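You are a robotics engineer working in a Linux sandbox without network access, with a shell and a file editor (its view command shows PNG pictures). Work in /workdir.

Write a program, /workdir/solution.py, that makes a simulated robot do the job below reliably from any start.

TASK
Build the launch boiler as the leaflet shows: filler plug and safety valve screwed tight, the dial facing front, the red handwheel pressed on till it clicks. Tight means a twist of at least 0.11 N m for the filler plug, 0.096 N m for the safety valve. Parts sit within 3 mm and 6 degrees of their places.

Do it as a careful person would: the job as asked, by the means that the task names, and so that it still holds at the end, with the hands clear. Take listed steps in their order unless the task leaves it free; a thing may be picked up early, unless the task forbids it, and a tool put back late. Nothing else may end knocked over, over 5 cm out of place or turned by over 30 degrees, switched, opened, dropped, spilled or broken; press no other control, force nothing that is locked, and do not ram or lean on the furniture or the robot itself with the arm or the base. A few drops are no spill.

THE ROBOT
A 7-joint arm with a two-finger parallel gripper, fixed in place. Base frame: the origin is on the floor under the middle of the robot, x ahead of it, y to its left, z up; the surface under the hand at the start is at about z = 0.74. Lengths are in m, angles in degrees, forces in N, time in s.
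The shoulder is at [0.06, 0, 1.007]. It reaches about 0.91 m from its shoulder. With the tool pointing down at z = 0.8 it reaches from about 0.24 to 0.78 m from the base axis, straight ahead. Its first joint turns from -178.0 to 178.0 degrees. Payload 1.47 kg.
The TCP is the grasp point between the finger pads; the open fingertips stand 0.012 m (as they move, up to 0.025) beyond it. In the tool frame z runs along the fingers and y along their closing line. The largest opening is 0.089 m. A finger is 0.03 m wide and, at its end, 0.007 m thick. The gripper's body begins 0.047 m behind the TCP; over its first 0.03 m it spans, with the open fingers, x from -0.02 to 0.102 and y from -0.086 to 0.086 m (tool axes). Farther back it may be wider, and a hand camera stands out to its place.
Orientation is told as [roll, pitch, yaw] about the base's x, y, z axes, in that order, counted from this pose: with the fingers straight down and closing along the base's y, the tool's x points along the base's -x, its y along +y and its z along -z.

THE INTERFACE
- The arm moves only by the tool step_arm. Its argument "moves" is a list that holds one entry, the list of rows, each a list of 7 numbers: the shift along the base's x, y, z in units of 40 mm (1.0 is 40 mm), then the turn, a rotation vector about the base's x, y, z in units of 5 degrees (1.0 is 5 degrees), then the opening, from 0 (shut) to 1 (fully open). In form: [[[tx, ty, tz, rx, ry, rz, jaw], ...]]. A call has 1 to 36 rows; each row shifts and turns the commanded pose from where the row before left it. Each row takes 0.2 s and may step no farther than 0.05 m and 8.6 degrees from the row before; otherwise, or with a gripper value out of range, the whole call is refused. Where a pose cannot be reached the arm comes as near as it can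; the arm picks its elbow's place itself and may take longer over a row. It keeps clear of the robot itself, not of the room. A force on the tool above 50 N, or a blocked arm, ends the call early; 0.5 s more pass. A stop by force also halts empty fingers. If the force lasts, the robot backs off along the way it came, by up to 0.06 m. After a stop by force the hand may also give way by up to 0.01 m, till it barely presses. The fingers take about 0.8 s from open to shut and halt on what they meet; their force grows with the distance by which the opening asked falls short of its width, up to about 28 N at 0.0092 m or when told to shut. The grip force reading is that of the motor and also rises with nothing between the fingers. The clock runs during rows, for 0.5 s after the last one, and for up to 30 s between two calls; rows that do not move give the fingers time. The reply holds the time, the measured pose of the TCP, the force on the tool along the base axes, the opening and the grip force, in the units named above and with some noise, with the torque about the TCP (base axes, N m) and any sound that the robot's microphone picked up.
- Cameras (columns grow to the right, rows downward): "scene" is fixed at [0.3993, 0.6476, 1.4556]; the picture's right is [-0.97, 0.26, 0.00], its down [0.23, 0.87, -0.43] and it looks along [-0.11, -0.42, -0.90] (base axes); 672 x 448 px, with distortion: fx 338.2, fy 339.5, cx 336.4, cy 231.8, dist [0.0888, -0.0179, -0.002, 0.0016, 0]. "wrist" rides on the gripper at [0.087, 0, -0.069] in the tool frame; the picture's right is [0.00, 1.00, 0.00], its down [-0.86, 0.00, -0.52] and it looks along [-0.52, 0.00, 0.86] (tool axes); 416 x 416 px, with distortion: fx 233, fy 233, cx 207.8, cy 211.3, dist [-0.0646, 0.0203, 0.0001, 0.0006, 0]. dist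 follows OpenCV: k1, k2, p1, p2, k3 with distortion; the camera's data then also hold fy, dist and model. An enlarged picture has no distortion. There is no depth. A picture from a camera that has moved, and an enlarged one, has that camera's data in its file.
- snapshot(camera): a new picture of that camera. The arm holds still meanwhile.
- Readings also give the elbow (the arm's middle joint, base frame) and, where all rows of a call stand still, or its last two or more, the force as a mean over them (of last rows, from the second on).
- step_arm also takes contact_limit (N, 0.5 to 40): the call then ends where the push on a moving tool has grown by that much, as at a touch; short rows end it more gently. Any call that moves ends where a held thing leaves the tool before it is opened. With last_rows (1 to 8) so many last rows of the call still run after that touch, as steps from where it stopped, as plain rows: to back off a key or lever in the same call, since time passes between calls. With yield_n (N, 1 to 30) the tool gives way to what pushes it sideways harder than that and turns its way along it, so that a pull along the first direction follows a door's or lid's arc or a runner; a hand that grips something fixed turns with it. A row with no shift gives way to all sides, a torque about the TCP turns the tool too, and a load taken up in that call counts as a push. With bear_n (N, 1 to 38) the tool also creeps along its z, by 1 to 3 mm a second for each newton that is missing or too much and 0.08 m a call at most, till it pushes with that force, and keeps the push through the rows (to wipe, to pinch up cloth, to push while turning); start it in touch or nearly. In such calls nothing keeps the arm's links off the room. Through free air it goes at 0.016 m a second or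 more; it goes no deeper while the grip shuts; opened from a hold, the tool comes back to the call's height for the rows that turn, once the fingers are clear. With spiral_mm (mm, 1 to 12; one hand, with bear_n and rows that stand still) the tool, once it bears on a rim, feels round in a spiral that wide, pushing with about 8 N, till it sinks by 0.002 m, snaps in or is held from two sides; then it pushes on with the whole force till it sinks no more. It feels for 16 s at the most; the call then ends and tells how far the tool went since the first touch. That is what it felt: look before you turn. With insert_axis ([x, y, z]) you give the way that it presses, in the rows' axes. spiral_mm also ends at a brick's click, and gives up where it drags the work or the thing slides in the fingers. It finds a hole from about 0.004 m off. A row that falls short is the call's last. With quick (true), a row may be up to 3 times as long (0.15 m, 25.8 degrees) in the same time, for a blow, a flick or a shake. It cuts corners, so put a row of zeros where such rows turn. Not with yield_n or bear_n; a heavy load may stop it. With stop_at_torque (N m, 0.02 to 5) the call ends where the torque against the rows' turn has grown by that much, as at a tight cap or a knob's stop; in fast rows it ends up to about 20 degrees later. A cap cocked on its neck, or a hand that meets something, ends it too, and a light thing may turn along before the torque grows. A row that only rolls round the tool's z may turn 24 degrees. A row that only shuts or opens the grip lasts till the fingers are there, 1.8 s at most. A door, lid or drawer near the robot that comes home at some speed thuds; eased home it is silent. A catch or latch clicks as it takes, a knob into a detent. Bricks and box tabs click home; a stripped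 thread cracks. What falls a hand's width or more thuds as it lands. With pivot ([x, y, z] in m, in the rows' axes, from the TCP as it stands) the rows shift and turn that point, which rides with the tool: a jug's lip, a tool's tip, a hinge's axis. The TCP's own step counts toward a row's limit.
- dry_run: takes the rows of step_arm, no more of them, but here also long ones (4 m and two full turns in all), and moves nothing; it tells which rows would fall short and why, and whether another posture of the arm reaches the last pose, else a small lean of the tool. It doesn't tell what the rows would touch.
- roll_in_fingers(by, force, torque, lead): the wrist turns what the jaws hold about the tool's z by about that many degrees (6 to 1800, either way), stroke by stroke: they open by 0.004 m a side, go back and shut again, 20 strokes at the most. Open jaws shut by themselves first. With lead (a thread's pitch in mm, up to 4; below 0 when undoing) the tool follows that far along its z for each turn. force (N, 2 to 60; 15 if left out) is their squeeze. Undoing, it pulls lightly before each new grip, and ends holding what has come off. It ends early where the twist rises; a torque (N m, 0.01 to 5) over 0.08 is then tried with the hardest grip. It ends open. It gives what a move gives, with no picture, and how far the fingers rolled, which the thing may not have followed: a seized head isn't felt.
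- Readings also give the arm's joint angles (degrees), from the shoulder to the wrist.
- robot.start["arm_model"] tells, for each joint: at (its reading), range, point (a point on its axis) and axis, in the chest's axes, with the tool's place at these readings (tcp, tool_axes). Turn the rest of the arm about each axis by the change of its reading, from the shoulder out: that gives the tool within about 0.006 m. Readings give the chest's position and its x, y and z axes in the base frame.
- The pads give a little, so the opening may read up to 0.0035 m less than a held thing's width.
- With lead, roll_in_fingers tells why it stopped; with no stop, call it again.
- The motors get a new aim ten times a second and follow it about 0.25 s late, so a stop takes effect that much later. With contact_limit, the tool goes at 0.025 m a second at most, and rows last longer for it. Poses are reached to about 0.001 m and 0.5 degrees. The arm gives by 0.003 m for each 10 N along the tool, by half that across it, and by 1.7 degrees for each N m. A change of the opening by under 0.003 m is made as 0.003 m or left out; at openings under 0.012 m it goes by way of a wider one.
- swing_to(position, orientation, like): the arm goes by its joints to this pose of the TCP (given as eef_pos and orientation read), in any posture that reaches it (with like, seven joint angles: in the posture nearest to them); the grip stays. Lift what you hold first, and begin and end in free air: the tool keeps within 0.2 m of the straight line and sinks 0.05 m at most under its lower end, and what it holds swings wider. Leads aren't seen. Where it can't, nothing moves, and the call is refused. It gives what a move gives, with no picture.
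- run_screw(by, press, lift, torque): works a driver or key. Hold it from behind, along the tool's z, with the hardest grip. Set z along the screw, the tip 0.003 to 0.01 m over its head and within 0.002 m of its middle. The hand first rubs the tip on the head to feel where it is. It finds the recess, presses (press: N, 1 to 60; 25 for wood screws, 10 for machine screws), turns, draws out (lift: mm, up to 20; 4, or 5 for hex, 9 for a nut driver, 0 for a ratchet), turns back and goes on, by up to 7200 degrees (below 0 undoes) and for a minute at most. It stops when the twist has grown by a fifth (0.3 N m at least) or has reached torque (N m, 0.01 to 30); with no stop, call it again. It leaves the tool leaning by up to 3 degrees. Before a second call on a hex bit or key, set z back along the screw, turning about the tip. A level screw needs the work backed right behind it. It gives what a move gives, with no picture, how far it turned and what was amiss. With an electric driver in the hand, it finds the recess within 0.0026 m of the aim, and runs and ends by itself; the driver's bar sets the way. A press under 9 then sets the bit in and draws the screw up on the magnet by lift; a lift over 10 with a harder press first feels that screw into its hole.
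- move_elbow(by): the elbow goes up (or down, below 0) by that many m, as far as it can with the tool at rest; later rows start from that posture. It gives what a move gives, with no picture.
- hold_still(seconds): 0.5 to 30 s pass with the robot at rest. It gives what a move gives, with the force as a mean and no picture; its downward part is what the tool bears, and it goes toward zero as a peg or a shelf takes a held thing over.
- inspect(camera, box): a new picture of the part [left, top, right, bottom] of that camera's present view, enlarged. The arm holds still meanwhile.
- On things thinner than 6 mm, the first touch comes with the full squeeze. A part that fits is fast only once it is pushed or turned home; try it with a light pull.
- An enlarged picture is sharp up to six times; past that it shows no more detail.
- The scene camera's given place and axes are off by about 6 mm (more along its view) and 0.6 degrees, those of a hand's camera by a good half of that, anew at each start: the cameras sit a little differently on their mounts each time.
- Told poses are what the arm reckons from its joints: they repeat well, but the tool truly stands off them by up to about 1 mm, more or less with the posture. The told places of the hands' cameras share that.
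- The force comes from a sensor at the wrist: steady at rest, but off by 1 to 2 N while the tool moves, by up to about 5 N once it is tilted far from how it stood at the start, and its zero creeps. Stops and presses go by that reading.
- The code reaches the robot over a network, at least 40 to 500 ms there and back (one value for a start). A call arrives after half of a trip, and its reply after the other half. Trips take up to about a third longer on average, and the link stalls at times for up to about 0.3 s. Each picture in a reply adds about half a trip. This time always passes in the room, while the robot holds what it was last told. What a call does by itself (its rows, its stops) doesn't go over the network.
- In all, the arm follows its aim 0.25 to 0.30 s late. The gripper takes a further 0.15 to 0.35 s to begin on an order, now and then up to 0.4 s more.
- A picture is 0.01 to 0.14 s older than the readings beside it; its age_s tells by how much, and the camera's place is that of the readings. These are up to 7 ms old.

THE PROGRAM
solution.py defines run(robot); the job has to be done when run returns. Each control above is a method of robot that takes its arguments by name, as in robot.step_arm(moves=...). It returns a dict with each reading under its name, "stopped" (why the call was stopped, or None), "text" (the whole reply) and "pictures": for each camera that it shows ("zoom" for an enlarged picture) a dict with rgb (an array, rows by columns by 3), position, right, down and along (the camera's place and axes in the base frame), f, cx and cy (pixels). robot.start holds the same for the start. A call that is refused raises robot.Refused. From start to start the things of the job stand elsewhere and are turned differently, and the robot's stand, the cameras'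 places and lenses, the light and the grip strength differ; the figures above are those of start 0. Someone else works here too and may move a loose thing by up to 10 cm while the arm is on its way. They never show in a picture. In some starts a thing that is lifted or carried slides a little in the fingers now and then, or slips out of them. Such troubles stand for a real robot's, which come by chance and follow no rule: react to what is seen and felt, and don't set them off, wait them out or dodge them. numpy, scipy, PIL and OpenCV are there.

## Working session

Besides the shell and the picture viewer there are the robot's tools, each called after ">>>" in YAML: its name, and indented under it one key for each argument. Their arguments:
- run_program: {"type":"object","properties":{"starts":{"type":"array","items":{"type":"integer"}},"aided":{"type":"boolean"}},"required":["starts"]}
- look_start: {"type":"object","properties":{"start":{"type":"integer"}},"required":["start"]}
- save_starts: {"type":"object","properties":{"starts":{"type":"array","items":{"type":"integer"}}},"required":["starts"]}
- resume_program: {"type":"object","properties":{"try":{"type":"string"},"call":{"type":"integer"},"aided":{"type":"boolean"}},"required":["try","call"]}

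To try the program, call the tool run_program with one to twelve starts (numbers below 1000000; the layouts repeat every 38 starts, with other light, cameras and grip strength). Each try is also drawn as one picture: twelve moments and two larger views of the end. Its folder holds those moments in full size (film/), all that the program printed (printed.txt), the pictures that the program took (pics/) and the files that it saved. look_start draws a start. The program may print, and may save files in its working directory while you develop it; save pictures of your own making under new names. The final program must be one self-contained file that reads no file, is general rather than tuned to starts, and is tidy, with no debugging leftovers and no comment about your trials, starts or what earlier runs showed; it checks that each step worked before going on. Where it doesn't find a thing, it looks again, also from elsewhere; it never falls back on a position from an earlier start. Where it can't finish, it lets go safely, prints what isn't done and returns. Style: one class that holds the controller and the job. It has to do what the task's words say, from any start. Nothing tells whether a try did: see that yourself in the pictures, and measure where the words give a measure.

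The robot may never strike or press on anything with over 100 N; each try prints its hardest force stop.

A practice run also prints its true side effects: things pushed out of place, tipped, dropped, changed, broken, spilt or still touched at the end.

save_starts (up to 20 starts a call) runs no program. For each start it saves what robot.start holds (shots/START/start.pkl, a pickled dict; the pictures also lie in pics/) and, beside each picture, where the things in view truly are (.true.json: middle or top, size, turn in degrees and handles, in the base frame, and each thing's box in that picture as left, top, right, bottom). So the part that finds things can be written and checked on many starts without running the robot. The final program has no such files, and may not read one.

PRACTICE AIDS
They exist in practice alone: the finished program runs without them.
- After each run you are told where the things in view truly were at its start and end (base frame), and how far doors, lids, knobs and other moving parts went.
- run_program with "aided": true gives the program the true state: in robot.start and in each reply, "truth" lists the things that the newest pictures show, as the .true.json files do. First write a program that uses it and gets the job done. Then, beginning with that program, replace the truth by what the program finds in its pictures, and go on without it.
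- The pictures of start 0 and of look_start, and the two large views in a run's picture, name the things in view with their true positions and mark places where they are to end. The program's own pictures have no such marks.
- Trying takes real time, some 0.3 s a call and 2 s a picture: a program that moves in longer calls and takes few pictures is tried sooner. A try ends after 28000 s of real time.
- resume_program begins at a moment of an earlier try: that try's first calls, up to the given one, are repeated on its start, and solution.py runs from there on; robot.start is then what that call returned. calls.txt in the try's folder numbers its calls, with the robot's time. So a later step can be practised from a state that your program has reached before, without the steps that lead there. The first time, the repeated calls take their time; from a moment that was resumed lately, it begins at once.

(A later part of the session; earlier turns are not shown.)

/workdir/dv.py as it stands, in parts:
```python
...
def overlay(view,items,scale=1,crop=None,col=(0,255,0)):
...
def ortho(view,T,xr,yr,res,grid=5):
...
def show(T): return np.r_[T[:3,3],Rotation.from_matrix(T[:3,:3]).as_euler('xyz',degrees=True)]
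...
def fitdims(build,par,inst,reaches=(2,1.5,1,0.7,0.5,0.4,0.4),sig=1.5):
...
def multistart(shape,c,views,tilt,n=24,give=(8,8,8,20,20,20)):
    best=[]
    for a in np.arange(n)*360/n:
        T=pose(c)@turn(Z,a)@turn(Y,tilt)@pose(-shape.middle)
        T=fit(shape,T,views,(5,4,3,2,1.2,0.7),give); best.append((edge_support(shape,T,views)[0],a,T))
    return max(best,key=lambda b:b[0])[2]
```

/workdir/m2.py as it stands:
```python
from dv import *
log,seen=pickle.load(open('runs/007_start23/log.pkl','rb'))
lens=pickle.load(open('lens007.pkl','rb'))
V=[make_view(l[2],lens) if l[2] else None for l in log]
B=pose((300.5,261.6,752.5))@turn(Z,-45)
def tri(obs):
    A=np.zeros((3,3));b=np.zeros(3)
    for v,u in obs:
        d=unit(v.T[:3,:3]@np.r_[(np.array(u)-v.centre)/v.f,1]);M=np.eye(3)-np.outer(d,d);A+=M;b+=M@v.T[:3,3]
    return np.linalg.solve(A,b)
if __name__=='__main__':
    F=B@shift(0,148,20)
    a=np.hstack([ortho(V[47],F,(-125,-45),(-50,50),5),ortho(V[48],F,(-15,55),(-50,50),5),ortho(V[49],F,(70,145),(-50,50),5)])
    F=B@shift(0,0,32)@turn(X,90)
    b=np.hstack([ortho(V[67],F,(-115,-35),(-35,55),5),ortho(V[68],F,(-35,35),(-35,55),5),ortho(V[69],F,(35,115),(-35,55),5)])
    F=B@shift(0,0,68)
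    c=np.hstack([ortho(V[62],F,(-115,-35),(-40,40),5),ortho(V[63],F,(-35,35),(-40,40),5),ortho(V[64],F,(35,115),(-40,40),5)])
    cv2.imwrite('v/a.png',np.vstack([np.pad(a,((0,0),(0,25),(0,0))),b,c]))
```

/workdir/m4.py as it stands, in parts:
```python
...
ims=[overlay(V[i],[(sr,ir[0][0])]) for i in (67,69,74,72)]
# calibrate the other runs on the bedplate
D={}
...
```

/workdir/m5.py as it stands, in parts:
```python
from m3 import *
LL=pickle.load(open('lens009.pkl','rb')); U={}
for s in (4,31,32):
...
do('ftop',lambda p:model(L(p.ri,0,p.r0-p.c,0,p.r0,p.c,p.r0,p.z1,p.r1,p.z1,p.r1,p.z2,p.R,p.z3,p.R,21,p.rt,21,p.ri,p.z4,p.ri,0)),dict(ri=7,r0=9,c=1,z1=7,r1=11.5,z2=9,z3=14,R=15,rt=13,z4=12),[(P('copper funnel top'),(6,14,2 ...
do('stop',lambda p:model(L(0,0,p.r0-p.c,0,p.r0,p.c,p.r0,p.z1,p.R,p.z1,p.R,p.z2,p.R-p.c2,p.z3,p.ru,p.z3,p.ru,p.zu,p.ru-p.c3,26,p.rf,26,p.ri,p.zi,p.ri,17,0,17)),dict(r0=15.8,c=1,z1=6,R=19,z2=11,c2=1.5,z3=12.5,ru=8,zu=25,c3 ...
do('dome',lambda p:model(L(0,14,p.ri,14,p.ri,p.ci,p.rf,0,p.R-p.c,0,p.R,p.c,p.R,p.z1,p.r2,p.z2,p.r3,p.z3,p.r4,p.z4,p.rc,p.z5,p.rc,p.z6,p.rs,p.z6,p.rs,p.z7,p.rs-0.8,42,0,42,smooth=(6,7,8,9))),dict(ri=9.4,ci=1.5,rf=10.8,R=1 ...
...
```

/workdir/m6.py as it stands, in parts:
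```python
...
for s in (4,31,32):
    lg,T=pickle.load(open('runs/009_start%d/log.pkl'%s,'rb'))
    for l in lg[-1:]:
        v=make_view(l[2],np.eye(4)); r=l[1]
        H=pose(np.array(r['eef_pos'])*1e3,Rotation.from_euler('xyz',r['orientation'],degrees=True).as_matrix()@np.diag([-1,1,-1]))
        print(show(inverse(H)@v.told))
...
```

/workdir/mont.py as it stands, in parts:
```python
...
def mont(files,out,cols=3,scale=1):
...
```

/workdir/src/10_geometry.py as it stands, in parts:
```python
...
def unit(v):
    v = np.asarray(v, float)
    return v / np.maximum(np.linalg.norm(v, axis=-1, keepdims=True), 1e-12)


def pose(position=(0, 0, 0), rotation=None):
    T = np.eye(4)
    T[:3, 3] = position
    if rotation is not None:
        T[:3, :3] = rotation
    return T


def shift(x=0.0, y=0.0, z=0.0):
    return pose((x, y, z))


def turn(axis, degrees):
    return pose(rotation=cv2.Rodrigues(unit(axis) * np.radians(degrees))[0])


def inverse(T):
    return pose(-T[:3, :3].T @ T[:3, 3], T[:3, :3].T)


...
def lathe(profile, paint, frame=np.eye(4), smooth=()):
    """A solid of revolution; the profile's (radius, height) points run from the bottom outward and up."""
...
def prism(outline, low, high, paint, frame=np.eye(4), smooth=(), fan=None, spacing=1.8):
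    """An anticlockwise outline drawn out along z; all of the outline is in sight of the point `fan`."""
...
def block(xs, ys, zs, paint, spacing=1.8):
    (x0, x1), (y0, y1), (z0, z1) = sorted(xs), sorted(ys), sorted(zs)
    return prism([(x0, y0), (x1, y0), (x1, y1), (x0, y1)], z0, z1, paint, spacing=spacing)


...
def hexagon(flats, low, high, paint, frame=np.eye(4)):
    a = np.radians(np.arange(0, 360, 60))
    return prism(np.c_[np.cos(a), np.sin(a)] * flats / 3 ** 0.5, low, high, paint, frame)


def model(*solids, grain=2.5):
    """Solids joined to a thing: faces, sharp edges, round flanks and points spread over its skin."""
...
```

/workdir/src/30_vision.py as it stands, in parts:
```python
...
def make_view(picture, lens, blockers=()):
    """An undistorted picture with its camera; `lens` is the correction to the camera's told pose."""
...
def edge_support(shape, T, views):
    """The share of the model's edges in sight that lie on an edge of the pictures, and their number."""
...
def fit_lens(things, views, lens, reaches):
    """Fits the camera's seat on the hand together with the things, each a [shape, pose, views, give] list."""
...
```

View /workdir/v/a.png

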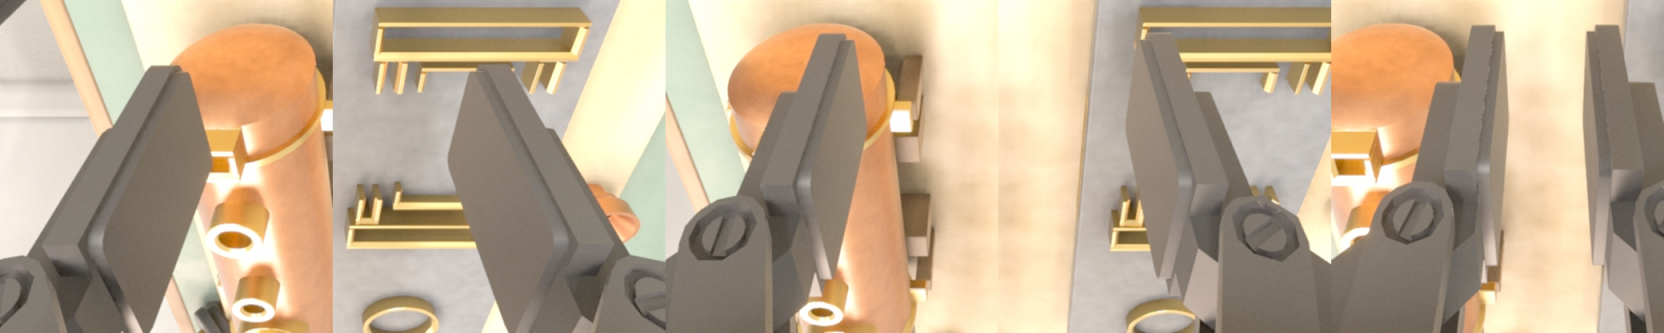

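```bash
cd /workdir; cat > src/20_kit.py <<'E'
# ------------------------------------------------------------------ the kit

def wall(a, b, side, height):
    """A socket's wall from a to b, 3 mm thick to the given side, with a lead-in on its inner face."""
    a, b = (np.array([*p, 0.0]) for p in ((a, b) if side > 0 else (b, a)))
    along = unit(b - a)
    return prism([(0, 0), (3, 0), (3, height), (1.3, height), (0, height - 1.8)], 0, np.linalg.norm(b - a), 'brass',
                 pose(a, np.c_[np.cross(Z, along), Z, along]), spacing=2.5)


def bedplate_model():
    solids = [block((-93.4, 186.6), (-55, 55), (-12, 0), 'grey', spacing=4),
              lathe([(21.9, 0), (21.9, 6.6), (19.7, 6.6), (18.4, 4.6), (18.4, 0)], 'brass', shift(156.6))]
    for s in (1, -1):
        solids.append(wall((s * 42.6, -18.5), (s * 42.6, 18.5), -s, 6))
        for u in (1, -1):
            solids += [wall((s * 62.3 + u * 6.4, -39.5), (s * 62.3 + u * 6.4, 39.5), -u, 10),
                       wall((s * 62.3 - 6.4, u * 36.5), (s * 62.3 + 6.4, u * 36.5), u, 10),
                       wall((s * 32.5, u * 15.5), (s * 42.6, u * 15.5), u * s, 6)]
            solids += [wall((s * 34.6, u * 31.2 + w * 2.3), (s * 50.7, u * 31.2 + w * 2.3), w * s, 8.8) for w in (1, -1)]
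    return model(*solids, grain=4)


def barrel_model():
    lengthwise = turn(Y, 90)
    solids = [lathe([(0, -96), (23, -95), (27, -92), (27, 73)], 'copper', lengthwise, smooth=(1, 3)),
              lathe([(27, 73), (27, 106), (22.5, 109.4), (0, 109.4)], 'black', lengthwise, smooth=(0,)),
              block((-90.4, -75.8), (-7.3, 7.3), (22, 36.1), 'brass'),
              lathe([(10, 24), (10, 36), (6, 36), (6, 27)], 'brass', shift(-43.2), smooth=(0,)),
              lathe([(8.4, 24), (8.4, 36), (4.4, 36), (4.4, 27)], 'brass', shift(3.1), smooth=(0,)),
              lathe([(16, 20), (16, 30), (9, 30), (9, 40.6), (7.5, 42.3), (0, 42.3)], 'brass', shift(46.3), smooth=(0,)),
              lathe([(15, 20), (15, 30), (0, 30)], 'black', shift(89.6), smooth=(0,)),
              lathe([(9, 30), (9, 42.7), (7.5, 44.4), (0, 44.4)], 'steel', shift(89.6)),
              lathe([(0, 0.3), (6.8, 0.3), (6.8, 17.3), (4.7, 17.3), (3.5, 15.8), (3.5, 9)], 'brass', shift(116.7))]
    for s in (1, -1):
        solids.append(lathe([(27, -2.5), (29.5, -1.4), (29.5, 1.4), (27, 2.5)], 'brass', shift(s * 72.5) @ lengthwise))
        solids += [block((s * 56, s * 68), (u * 25, u * 35), (-5.2, -0.2), 'brass') for u in (1, -1)]
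    return model(*solids, grain=4)


def burner_model():
    collars = [lathe([(8, 16.5), (8, 24), (7.3, 24), (6.3, 23), (6.3, 17.5), (0, 17.5)], 'brass', shift(x)) for x in (-24, 24)]
    return model(block((-42, 42), (-15, 15), (0, 16.5), 'brass'), *collars, lathe([(4.7, 16.5), (4.7, 20.5), (0, 20.5)], 'brass'))


def saddle_model():
    hollow = [(27 * np.sin(a), 63.2 - 27 * np.cos(a)) for a in np.linspace(1, -1, 9) * np.arccos(5.2 / 27)]
    return model(prism([(-36, 0), (36, 0), (36, 58), *hollow, (-36, 58)], -6, 6, 'black', turn(Z, 90) @ turn(X, 90),
                       smooth=range(4, 11), fan=(0, 2)))


def dial_model():
    case = shift(z=37) @ turn(X, 90)
    return model(lathe([(0, -6.1), (14.1, -6.1), (15, -5.2), (15, 5.2), (14.1, 6.1), (13.1, 6.1)], 'brass', case),
                 lathe([(13.1, 6.1), (0, 6.1)], 'white', case, smooth=(0,)),
                 lathe([(3, 13.5), (3, 23)], 'brass', smooth=(1,)), hexagon(11.6, 9.6, 13.5, 'brass'),
                 block((-4, 4), (-4, 4), (0, 9.6), 'brass'))


def bend_model():
    solids = []
    for s in (1, -1):
        corner = [(s * (10 + 10 * np.cos(a)), 0, 37 + 10 * np.sin(a)) for a in np.radians([0, 30, 60, 90])]
        path = [(s * 20, 0, 18), *corner, (0, 0, 47)]
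        solids += [rod(a, b, 3, 'copper') for a, b in zip(path, path[1:])]
        solids += [hexagon(10, 9, 18, 'brass', shift(s * 20)), lathe([(0, 0), (3, 0), (3, 9)], 'copper', shift(s * 20))]
    return model(*solids)


SHAPES = {
    'bedplate': bedplate_model(),
    'barrel': barrel_model(),
    'burner': burner_model(),
    'saddle': saddle_model(),
    'dial': dial_model(),
    'bend': bend_model(),
    'shield': model(block((-50, 50), (-2, 2), (0, 50), 'steel')),
    'wick': model(lathe([(0, 0), (6, 0), (6, 15), (5, 16), (0, 16)], 'white'), grain=2),
    'plug': model(lathe([(0, 0), (5.5, 0), (5.5, 7.3), (9.1, 7.3), (9.1, 10), (11, 10), (11, 22), (0, 22)], 'brass')),
    'valve': model(lathe([(0, 0), (4, 0), (4, 7.4)], 'brass'), hexagon(15.2, 7.4, 19.1, 'brass'),
                   lathe([(5.9, 19.1), (5.9, 31.7), (3.7, 33.7), (1.4, 33.7)], 'brass'),
                   lathe([(1.4, 33.7), (1.4, 38.5), (2.5, 38.5), (2.5, 41), (0, 41)], 'steel'), grain=2),
    'dome': model(lathe([(0, 14), (9.3, 14), (9.3, 1.4), (10.5, 0), (15, 0), (15, 19), (14.1, 24), (12.1, 27.8),
                         (9.3, 30.3), (6, 31.5), (6, 33), (3, 33)], 'brass', smooth=(5, 6, 7, 8)),
                  lathe([(3, 33), (3, 41.1), (2.2, 42), (0, 42)], 'steel')),
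    'wheel': model(lathe([(10.5, 1.4), (12, 0), (13.6, 0), (15, 1.4), (15, 8.6), (13.6, 10), (12, 10), (10.5, 8.6),
                          (10.5, 1.4)], 'red', smooth=(8,)),
                   lathe([(3, 0), (5.5, 0), (5.5, 10), (3, 10), (3, 0)], 'red', smooth=(4,))),
    'separator': model(lathe([(0, 0), (16.9, 0), (18, 1.1), (18, 62), (17, 62), (16, 60.9), (16, 3), (0, 3)], 'brass')),
    'separator top': model(lathe([(0, 0), (14.4, 0), (15.6, 1.2), (15.6, 7), (19, 7), (19, 11.9), (18, 13), (8, 13)], 'black'),
                           lathe([(8, 13), (8, 25.3), (7.4, 26), (4.8, 26), (3.5, 24.5), (3.5, 17), (0, 17)], 'brass', smooth=(0,))),
    'funnel': model(lathe([(9.3, 1.3), (10.5, 0), (15, 0), (15, 3.2), (11.3, 3.2), (11.3, 80), (10.4, 80), (9.3, 78.7),
                           (9.3, 1.3)], 'black', smooth=(8,))),
    'funnel top': model(lathe([(7.2, 0), (8.2, 0), (8.9, 0.7), (8.9, 7.3), (11.6, 7.3), (11.6, 9.6), (15, 13), (15, 21),
                               (12.9, 21), (7.2, 12), (7.2, 0)], 'copper', smooth=(10,))),
}


E
cat > m7.py <<'E'
from m3 import *
G=(8,8,8,20,20,20); g=(5,5,5,2,2,3); U={}; FG=[]; LL=pickle.load(open('lens009.pkl','rb')); OB={}
def hand(r): return pose(np.array(r['eef_pos'])*1e3,Rotation.from_euler('xyz',r['orientation'],degrees=True).as_matrix()@np.diag([-1,1,-1]))
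obs={4:[('valve',(0,1,2,3),(611,185,759),90),('wheel',(4,5,6),(754,122,756),0)],
 31:[('dome',(0,1,2),(746,-242,754),97),('funnel',(3,4,5),(752,-183,753),93),('separator',(6,7,8,9),(412,497,758),90),('separator top',(10,11,12,13),(379,-81,759),43)],
 32:[('wick',(0,1,2),(124,702,746),90),('separator top',(3,4,5,6),(426,106,759),32),('plug',(7,8,9,10),(529,320,763),90)]}
for s,yaw,c,z in ((4,-45,(442,261),762.9),(31,-90,(447,73),758.5),(32,-45,(300,332),768.5)):
    lg,T=pickle.load(open('runs/009_start%d/log.pkl'%s,'rb'))
    L=LL[s]@pose(-(764.5-z)*np.array([0,0.516,0.857]))
    vs=[make_view(l[2],L) if l[2] else None for l in lg]
    bv=[v for v,l in zip(vs,lg) if l[0]=='bed' and v]
    th=[[SHAPES['bedplate'],fit(SHAPES['bedplate'],pose((*c,764.5))@turn(Z,yaw)@shift(-44.3,146),bv,(6,4,3,2,1)),bv,g]]
    for n,ix,cc,tl in obs[s]:
        o=[vs[i] for i in ix]; th.append([SHAPES[n],multistart(SHAPES[n],np.array(cc,float),o,tl,24 if tl else 4),o,G])
    L=fit_lens(th,[v for v in vs if v],L,(2,1.5,1,0.7,0.5,0.5))
    mount=inverse(hand(lg[-1][1]))@vs[-1].told
    print(s,show(L),show(mount@L),show(th[0][1]),[round(float(edge_support(*t[:3])[0]),2) for t in th])
    for o,t in zip(obs[s],th[1:]): OB.setdefault(o[0],[]).append([t[1],t[2],G])
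    for v,l in zip(vs,lg):
        if l[0]=='fing' and v: FG.append((v,v.told@inverse(mount),l[1]['width']*1e3))
pickle.dump((OB,FG),open('obs.pkl','wb'))
L=lambda *pr,**k: lathe(list(zip(pr[::2],pr[1::2])),'x',**k)
fitdims(lambda p:model(L(0,14,p.ri,14,p.ri,p.ci,p.rf,0,p.R,0,p.R,p.z1,p.r2,p.z2,p.r3,p.z3,p.r4,p.z4,p.rc,p.z5,p.rc,p.z6,p.rs,p.z6,p.rs,p.z7,p.rs-0.8,42,0,42,smooth=(5,6,7,8))),dict(ri=9.4,ci=1.5,rf=10.8,R=15,z1=19,r2=14.3,z2=24,r3=12.3,z3=28,r4=9.3,z4=30.5,rc=6,z5=31.5,z6=33.5,rs=3,z7=41),OB['dome'])
fitdims(lambda p:model(L(p.ri,p.ci,p.rf,0,p.R,0,p.R,p.z1,p.R-p.c,p.z2,p.r,p.z2,p.r,p.h,p.rt,p.h,p.ri,p.h-p.ci,p.ri,p.ci)),dict(ri=9.4,ci=1.5,rf=10.8,R=15,z1=3,c=1,z2=4,r=11.3,rt=10.5,h=80),OB['funnel'])
fitdims(lambda p:model(L(0,0,p.rs,0,p.rs,p.z1,p.rc,p.z1,p.rc,p.z2,p.R,p.z2,p.R,p.h,0,p.h)),dict(rs=5.5,z1=7.5,rc=9.5,z2=10,R=11,h=22),OB['plug'])
sw=fitdims(lambda p:model(L(p.ri,p.c,p.ri+p.c,0,p.R-p.c2,0,p.R,p.c2,p.R,p.h-p.c3,p.R-p.c3,p.h,p.ri+p.c,p.h,p.ri,p.h-p.c,p.ri,p.c),L(p.rb,0,p.rh,0,p.rh,p.zh,p.rb,p.zh,p.rb,0)),dict(ri=11,c=0.7,c2=1,c3=1.5,R=15,h=10,rb=3,rh=5.5,zh=10),OB['wheel'])
def tip(w): return 12.2+np.sqrt(55**2-(w/2-8.985)**2)-42.04
def finger(p): return model(block((-p.px,p.px),(0,p.pt),(-p.pl,-p.pe),'k',1.2),block((-p.x,p.x),(p.pt,p.t),(-p.l,p.e),'k',1.2),block((-p.rx,p.rx),(p.t,p.rt),(-p.l,-p.re),'k',1.2))
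inst=[]
for k,(v,H,w) in enumerate(FG):
    for s in (1,-1): inst.append([H@turn(Z,90-90*s)@shift(0,w/2,tip(w)),[v],(.01,)*6])
sf=fitdims(finger,dict(px=15,pt=2,pl=36,pe=1,x=16,t=6,l=34,e=0,rx=8,rt=11,re=5),inst,(2,1.5,1,1,0.7,0.5,0.4))
mont([overlay(FG[k][0],[(sf,inst[2*k][0]),(sf,inst[2*k+1][0])]) for k in (6,9,10)]+[overlay(OB['wheel'][0][1][1],[(sw,OB['wheel'][0][0])])],'v/a.png',4)
E
python3 m7.py | cut -c1-250
```

```text
4 [-3.43 -2.32 -0.88  0.29 -0.18 -0.03] [ 88.24  -3.63 -69.11 -30.84  -0.18  90.13] [513.96 395.26 760.96  -0.04   0.1  -45.  ] [0.83, 0.54, 0.61]
31 [ 0.1  -5.98 -6.06  0.54  0.27  0.2 ] [ 94.41  -0.19 -71.49 -30.65   0.4   89.94] [593.23 117.   762.6   -0.3   -0.5  -89.81] [0.38, 0.46, 0.62, 0.47, 0.56]
32 [ 1.34  0.95 -0.4   0.34  0.73 -0.19] [ 85.36   1.36 -70.58 -30.76   0.5   89.4 ] [372.35 465.98 768.15  -0.2   -0.24 -45.18] [0.53, 0.86, 0.76, 0.78]
ri=9.5 ci=1.8 rf=10.7 R=14.8 z1=19.0? r2=14.3? z2=24.0? r3=12.3? z3=28.0? r4=9.3? z4=30.5? rc=6.0? z5=31.2? z6=33.5? rs=2.7? z7=41.0? | sup [0.46]
ri=9.3 ci=1.1 rf=10.9? R=14.9 z1=2.8? c=1.0? z2=4.0? r=11.3 rt=11.2 h=79.2 | sup [0.59]
rs=5.4 z1=7.0 rc=9.0 z2=9.8 R=10.9 h=21.9 | sup [0.8]
ri=11.2 c=0.4 c2=1.7? c3=1.6 R=15.5 h=9.3? rb=3.2 rh=6.2 zh=9.8? | sup [0.78]
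px=15.0 pt=2.0 pl=36.4 pe=0.1 x=15.7 t=6.6 l=33.6 e=0.1 rx=7.7 rt=11.1 re=5.5? | sup [0.0, 0.81, 0.67, 0.0, 0.0, 0.69, 0.73, 0.0, 0.84, 0.69, 0.75, 0.68, 0.0, 0.5, 0.31, 0.0, 0.0, 0.4, 0.42, 0.0, 0.58, 0.41, 0.59, 0.4, 0.0, 0.41, 0.3, 0.0, 0.0, 0.39,
```

View /workdir/v/a.png

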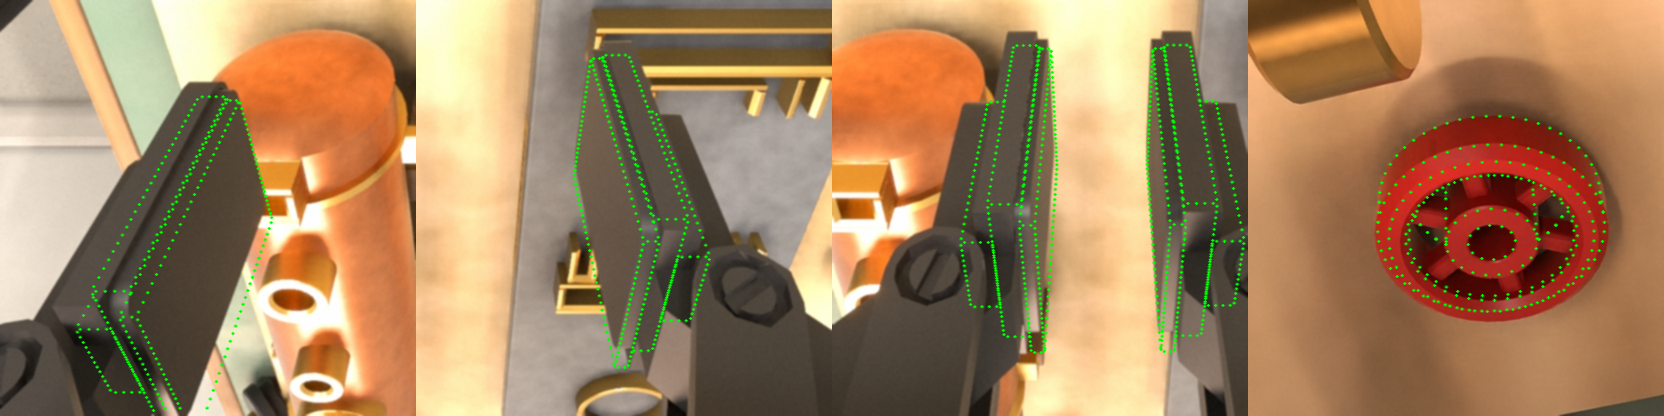

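```bash
cd /workdir; sed -i 's/np.array(\[0,0.516,0.857\])/np.array([0,-0.516,0.857])/' m7.py; python3 m7.py | cut -c1-330
```

```text
4 [-3.67 -0.89 -4.06  0.32 -0.12 -0.12] [ 88.65  -3.87 -72.56 -30.81  -0.17  90.03] [513.96 395.26 764.39  -0.04   0.09 -44.9 ] [0.83, 0.81, 0.63]
31 [-0.8  -1.66 -6.72  0.56  0.45 -0.25] [ 91.05  -1.08 -74.29 -30.63   0.32  89.46] [593.25 116.91 764.07   0.08  -0.09 -89.46] [0.75, 0.92, 0.9, 0.89, 0.92]
32 [ 2.51 -2.99  3.46  0.13  0.31 -0.39] [ 86.74   2.53 -65.24 -30.98   0.04  89.43] [372.22 466.09 763.93   0.02  -0.06 -45.11] [0.78, 0.85, 0.89, 0.93]
ri=9.2 ci=1.5 rf=10.7 R=14.8 z1=19.0? r2=14.3? z2=23.8? r3=11.7? z3=27.5? r4=9.2? z4=30.4? rc=5.7? z5=31.5? z6=33.2? rs=2.9 z7=41.2? | sup [0.94]
ri=9.1 ci=1.3 rf=10.5 R=14.7 z1=3.2 c=0.3? z2=3.4 r=11.1 rt=11.2 h=80.2 | sup [0.92]
rs=5.5 z1=7.0 rc=8.9 z2=9.9 R=11.0 h=21.8 | sup [0.94]
ri=10.8 c=0.7 c2=2.4? c3=1.6 R=15.3 h=9.6? rb=2.6 rh=5.7 zh=9.8? | sup [0.67]
px=15.0 pt=2.1 pl=36.0 pe=2.3 x=15.9 t=6.7 l=33.4 e=-0.5 rx=7.2 rt=11.3 re=4.5? | sup [0.0, 0.59, 0.65, 0.0, 0.0, 0.61, 0.78, 0.0, 0.68, 0.63, 0.65, 0.63, 0.0, 0.39, 0.45, 0.0, 0.0, 0.39, 0.44, 0.0, 0.38, 0.35, 0.38, 0.35, 0.0, 0.59, 0.72, 0.0, 0.0, 0.71, 0.6, 0.0, 0.7, 0.65, 0.69, 0.73]
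```

View /workdir/v/a.png

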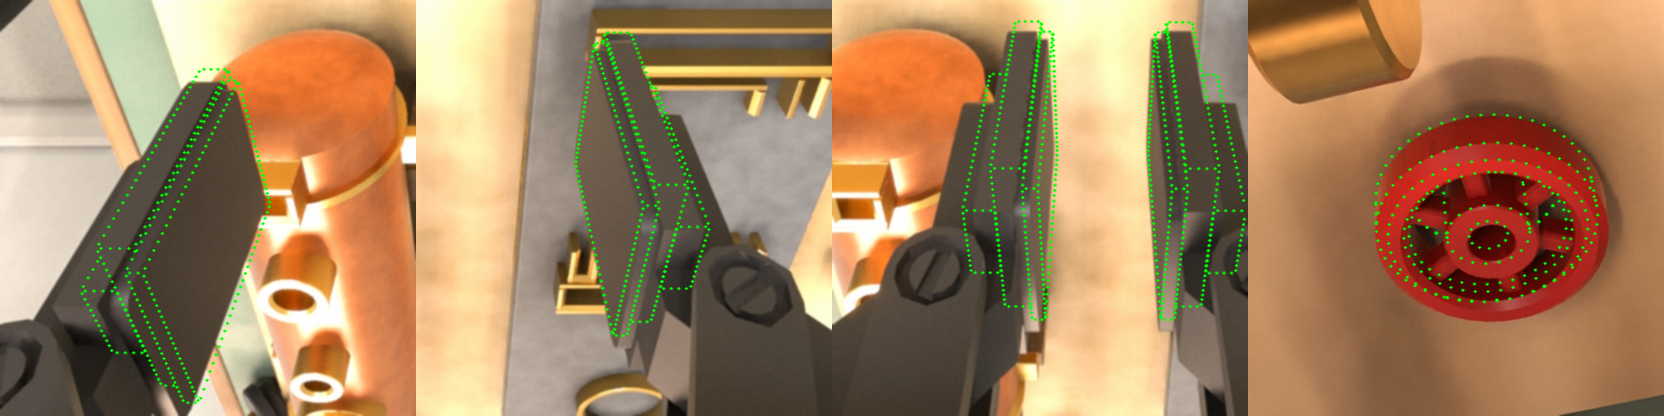

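```bash
cd /workdir; cat > m8.py <<'E'
from m2 import *
B2=pose((300.5,261.6,752.3))@turn(Z,-45)
a=np.hstack([ortho(V[27],B2,(-400,-130),(-70,280),2,10),ortho(V[3],B2,(130,400),(-70,280),2,10)])
cv2.imwrite('v/a.png',a)
E
python3 m8.py
```

```text
(no output)
```

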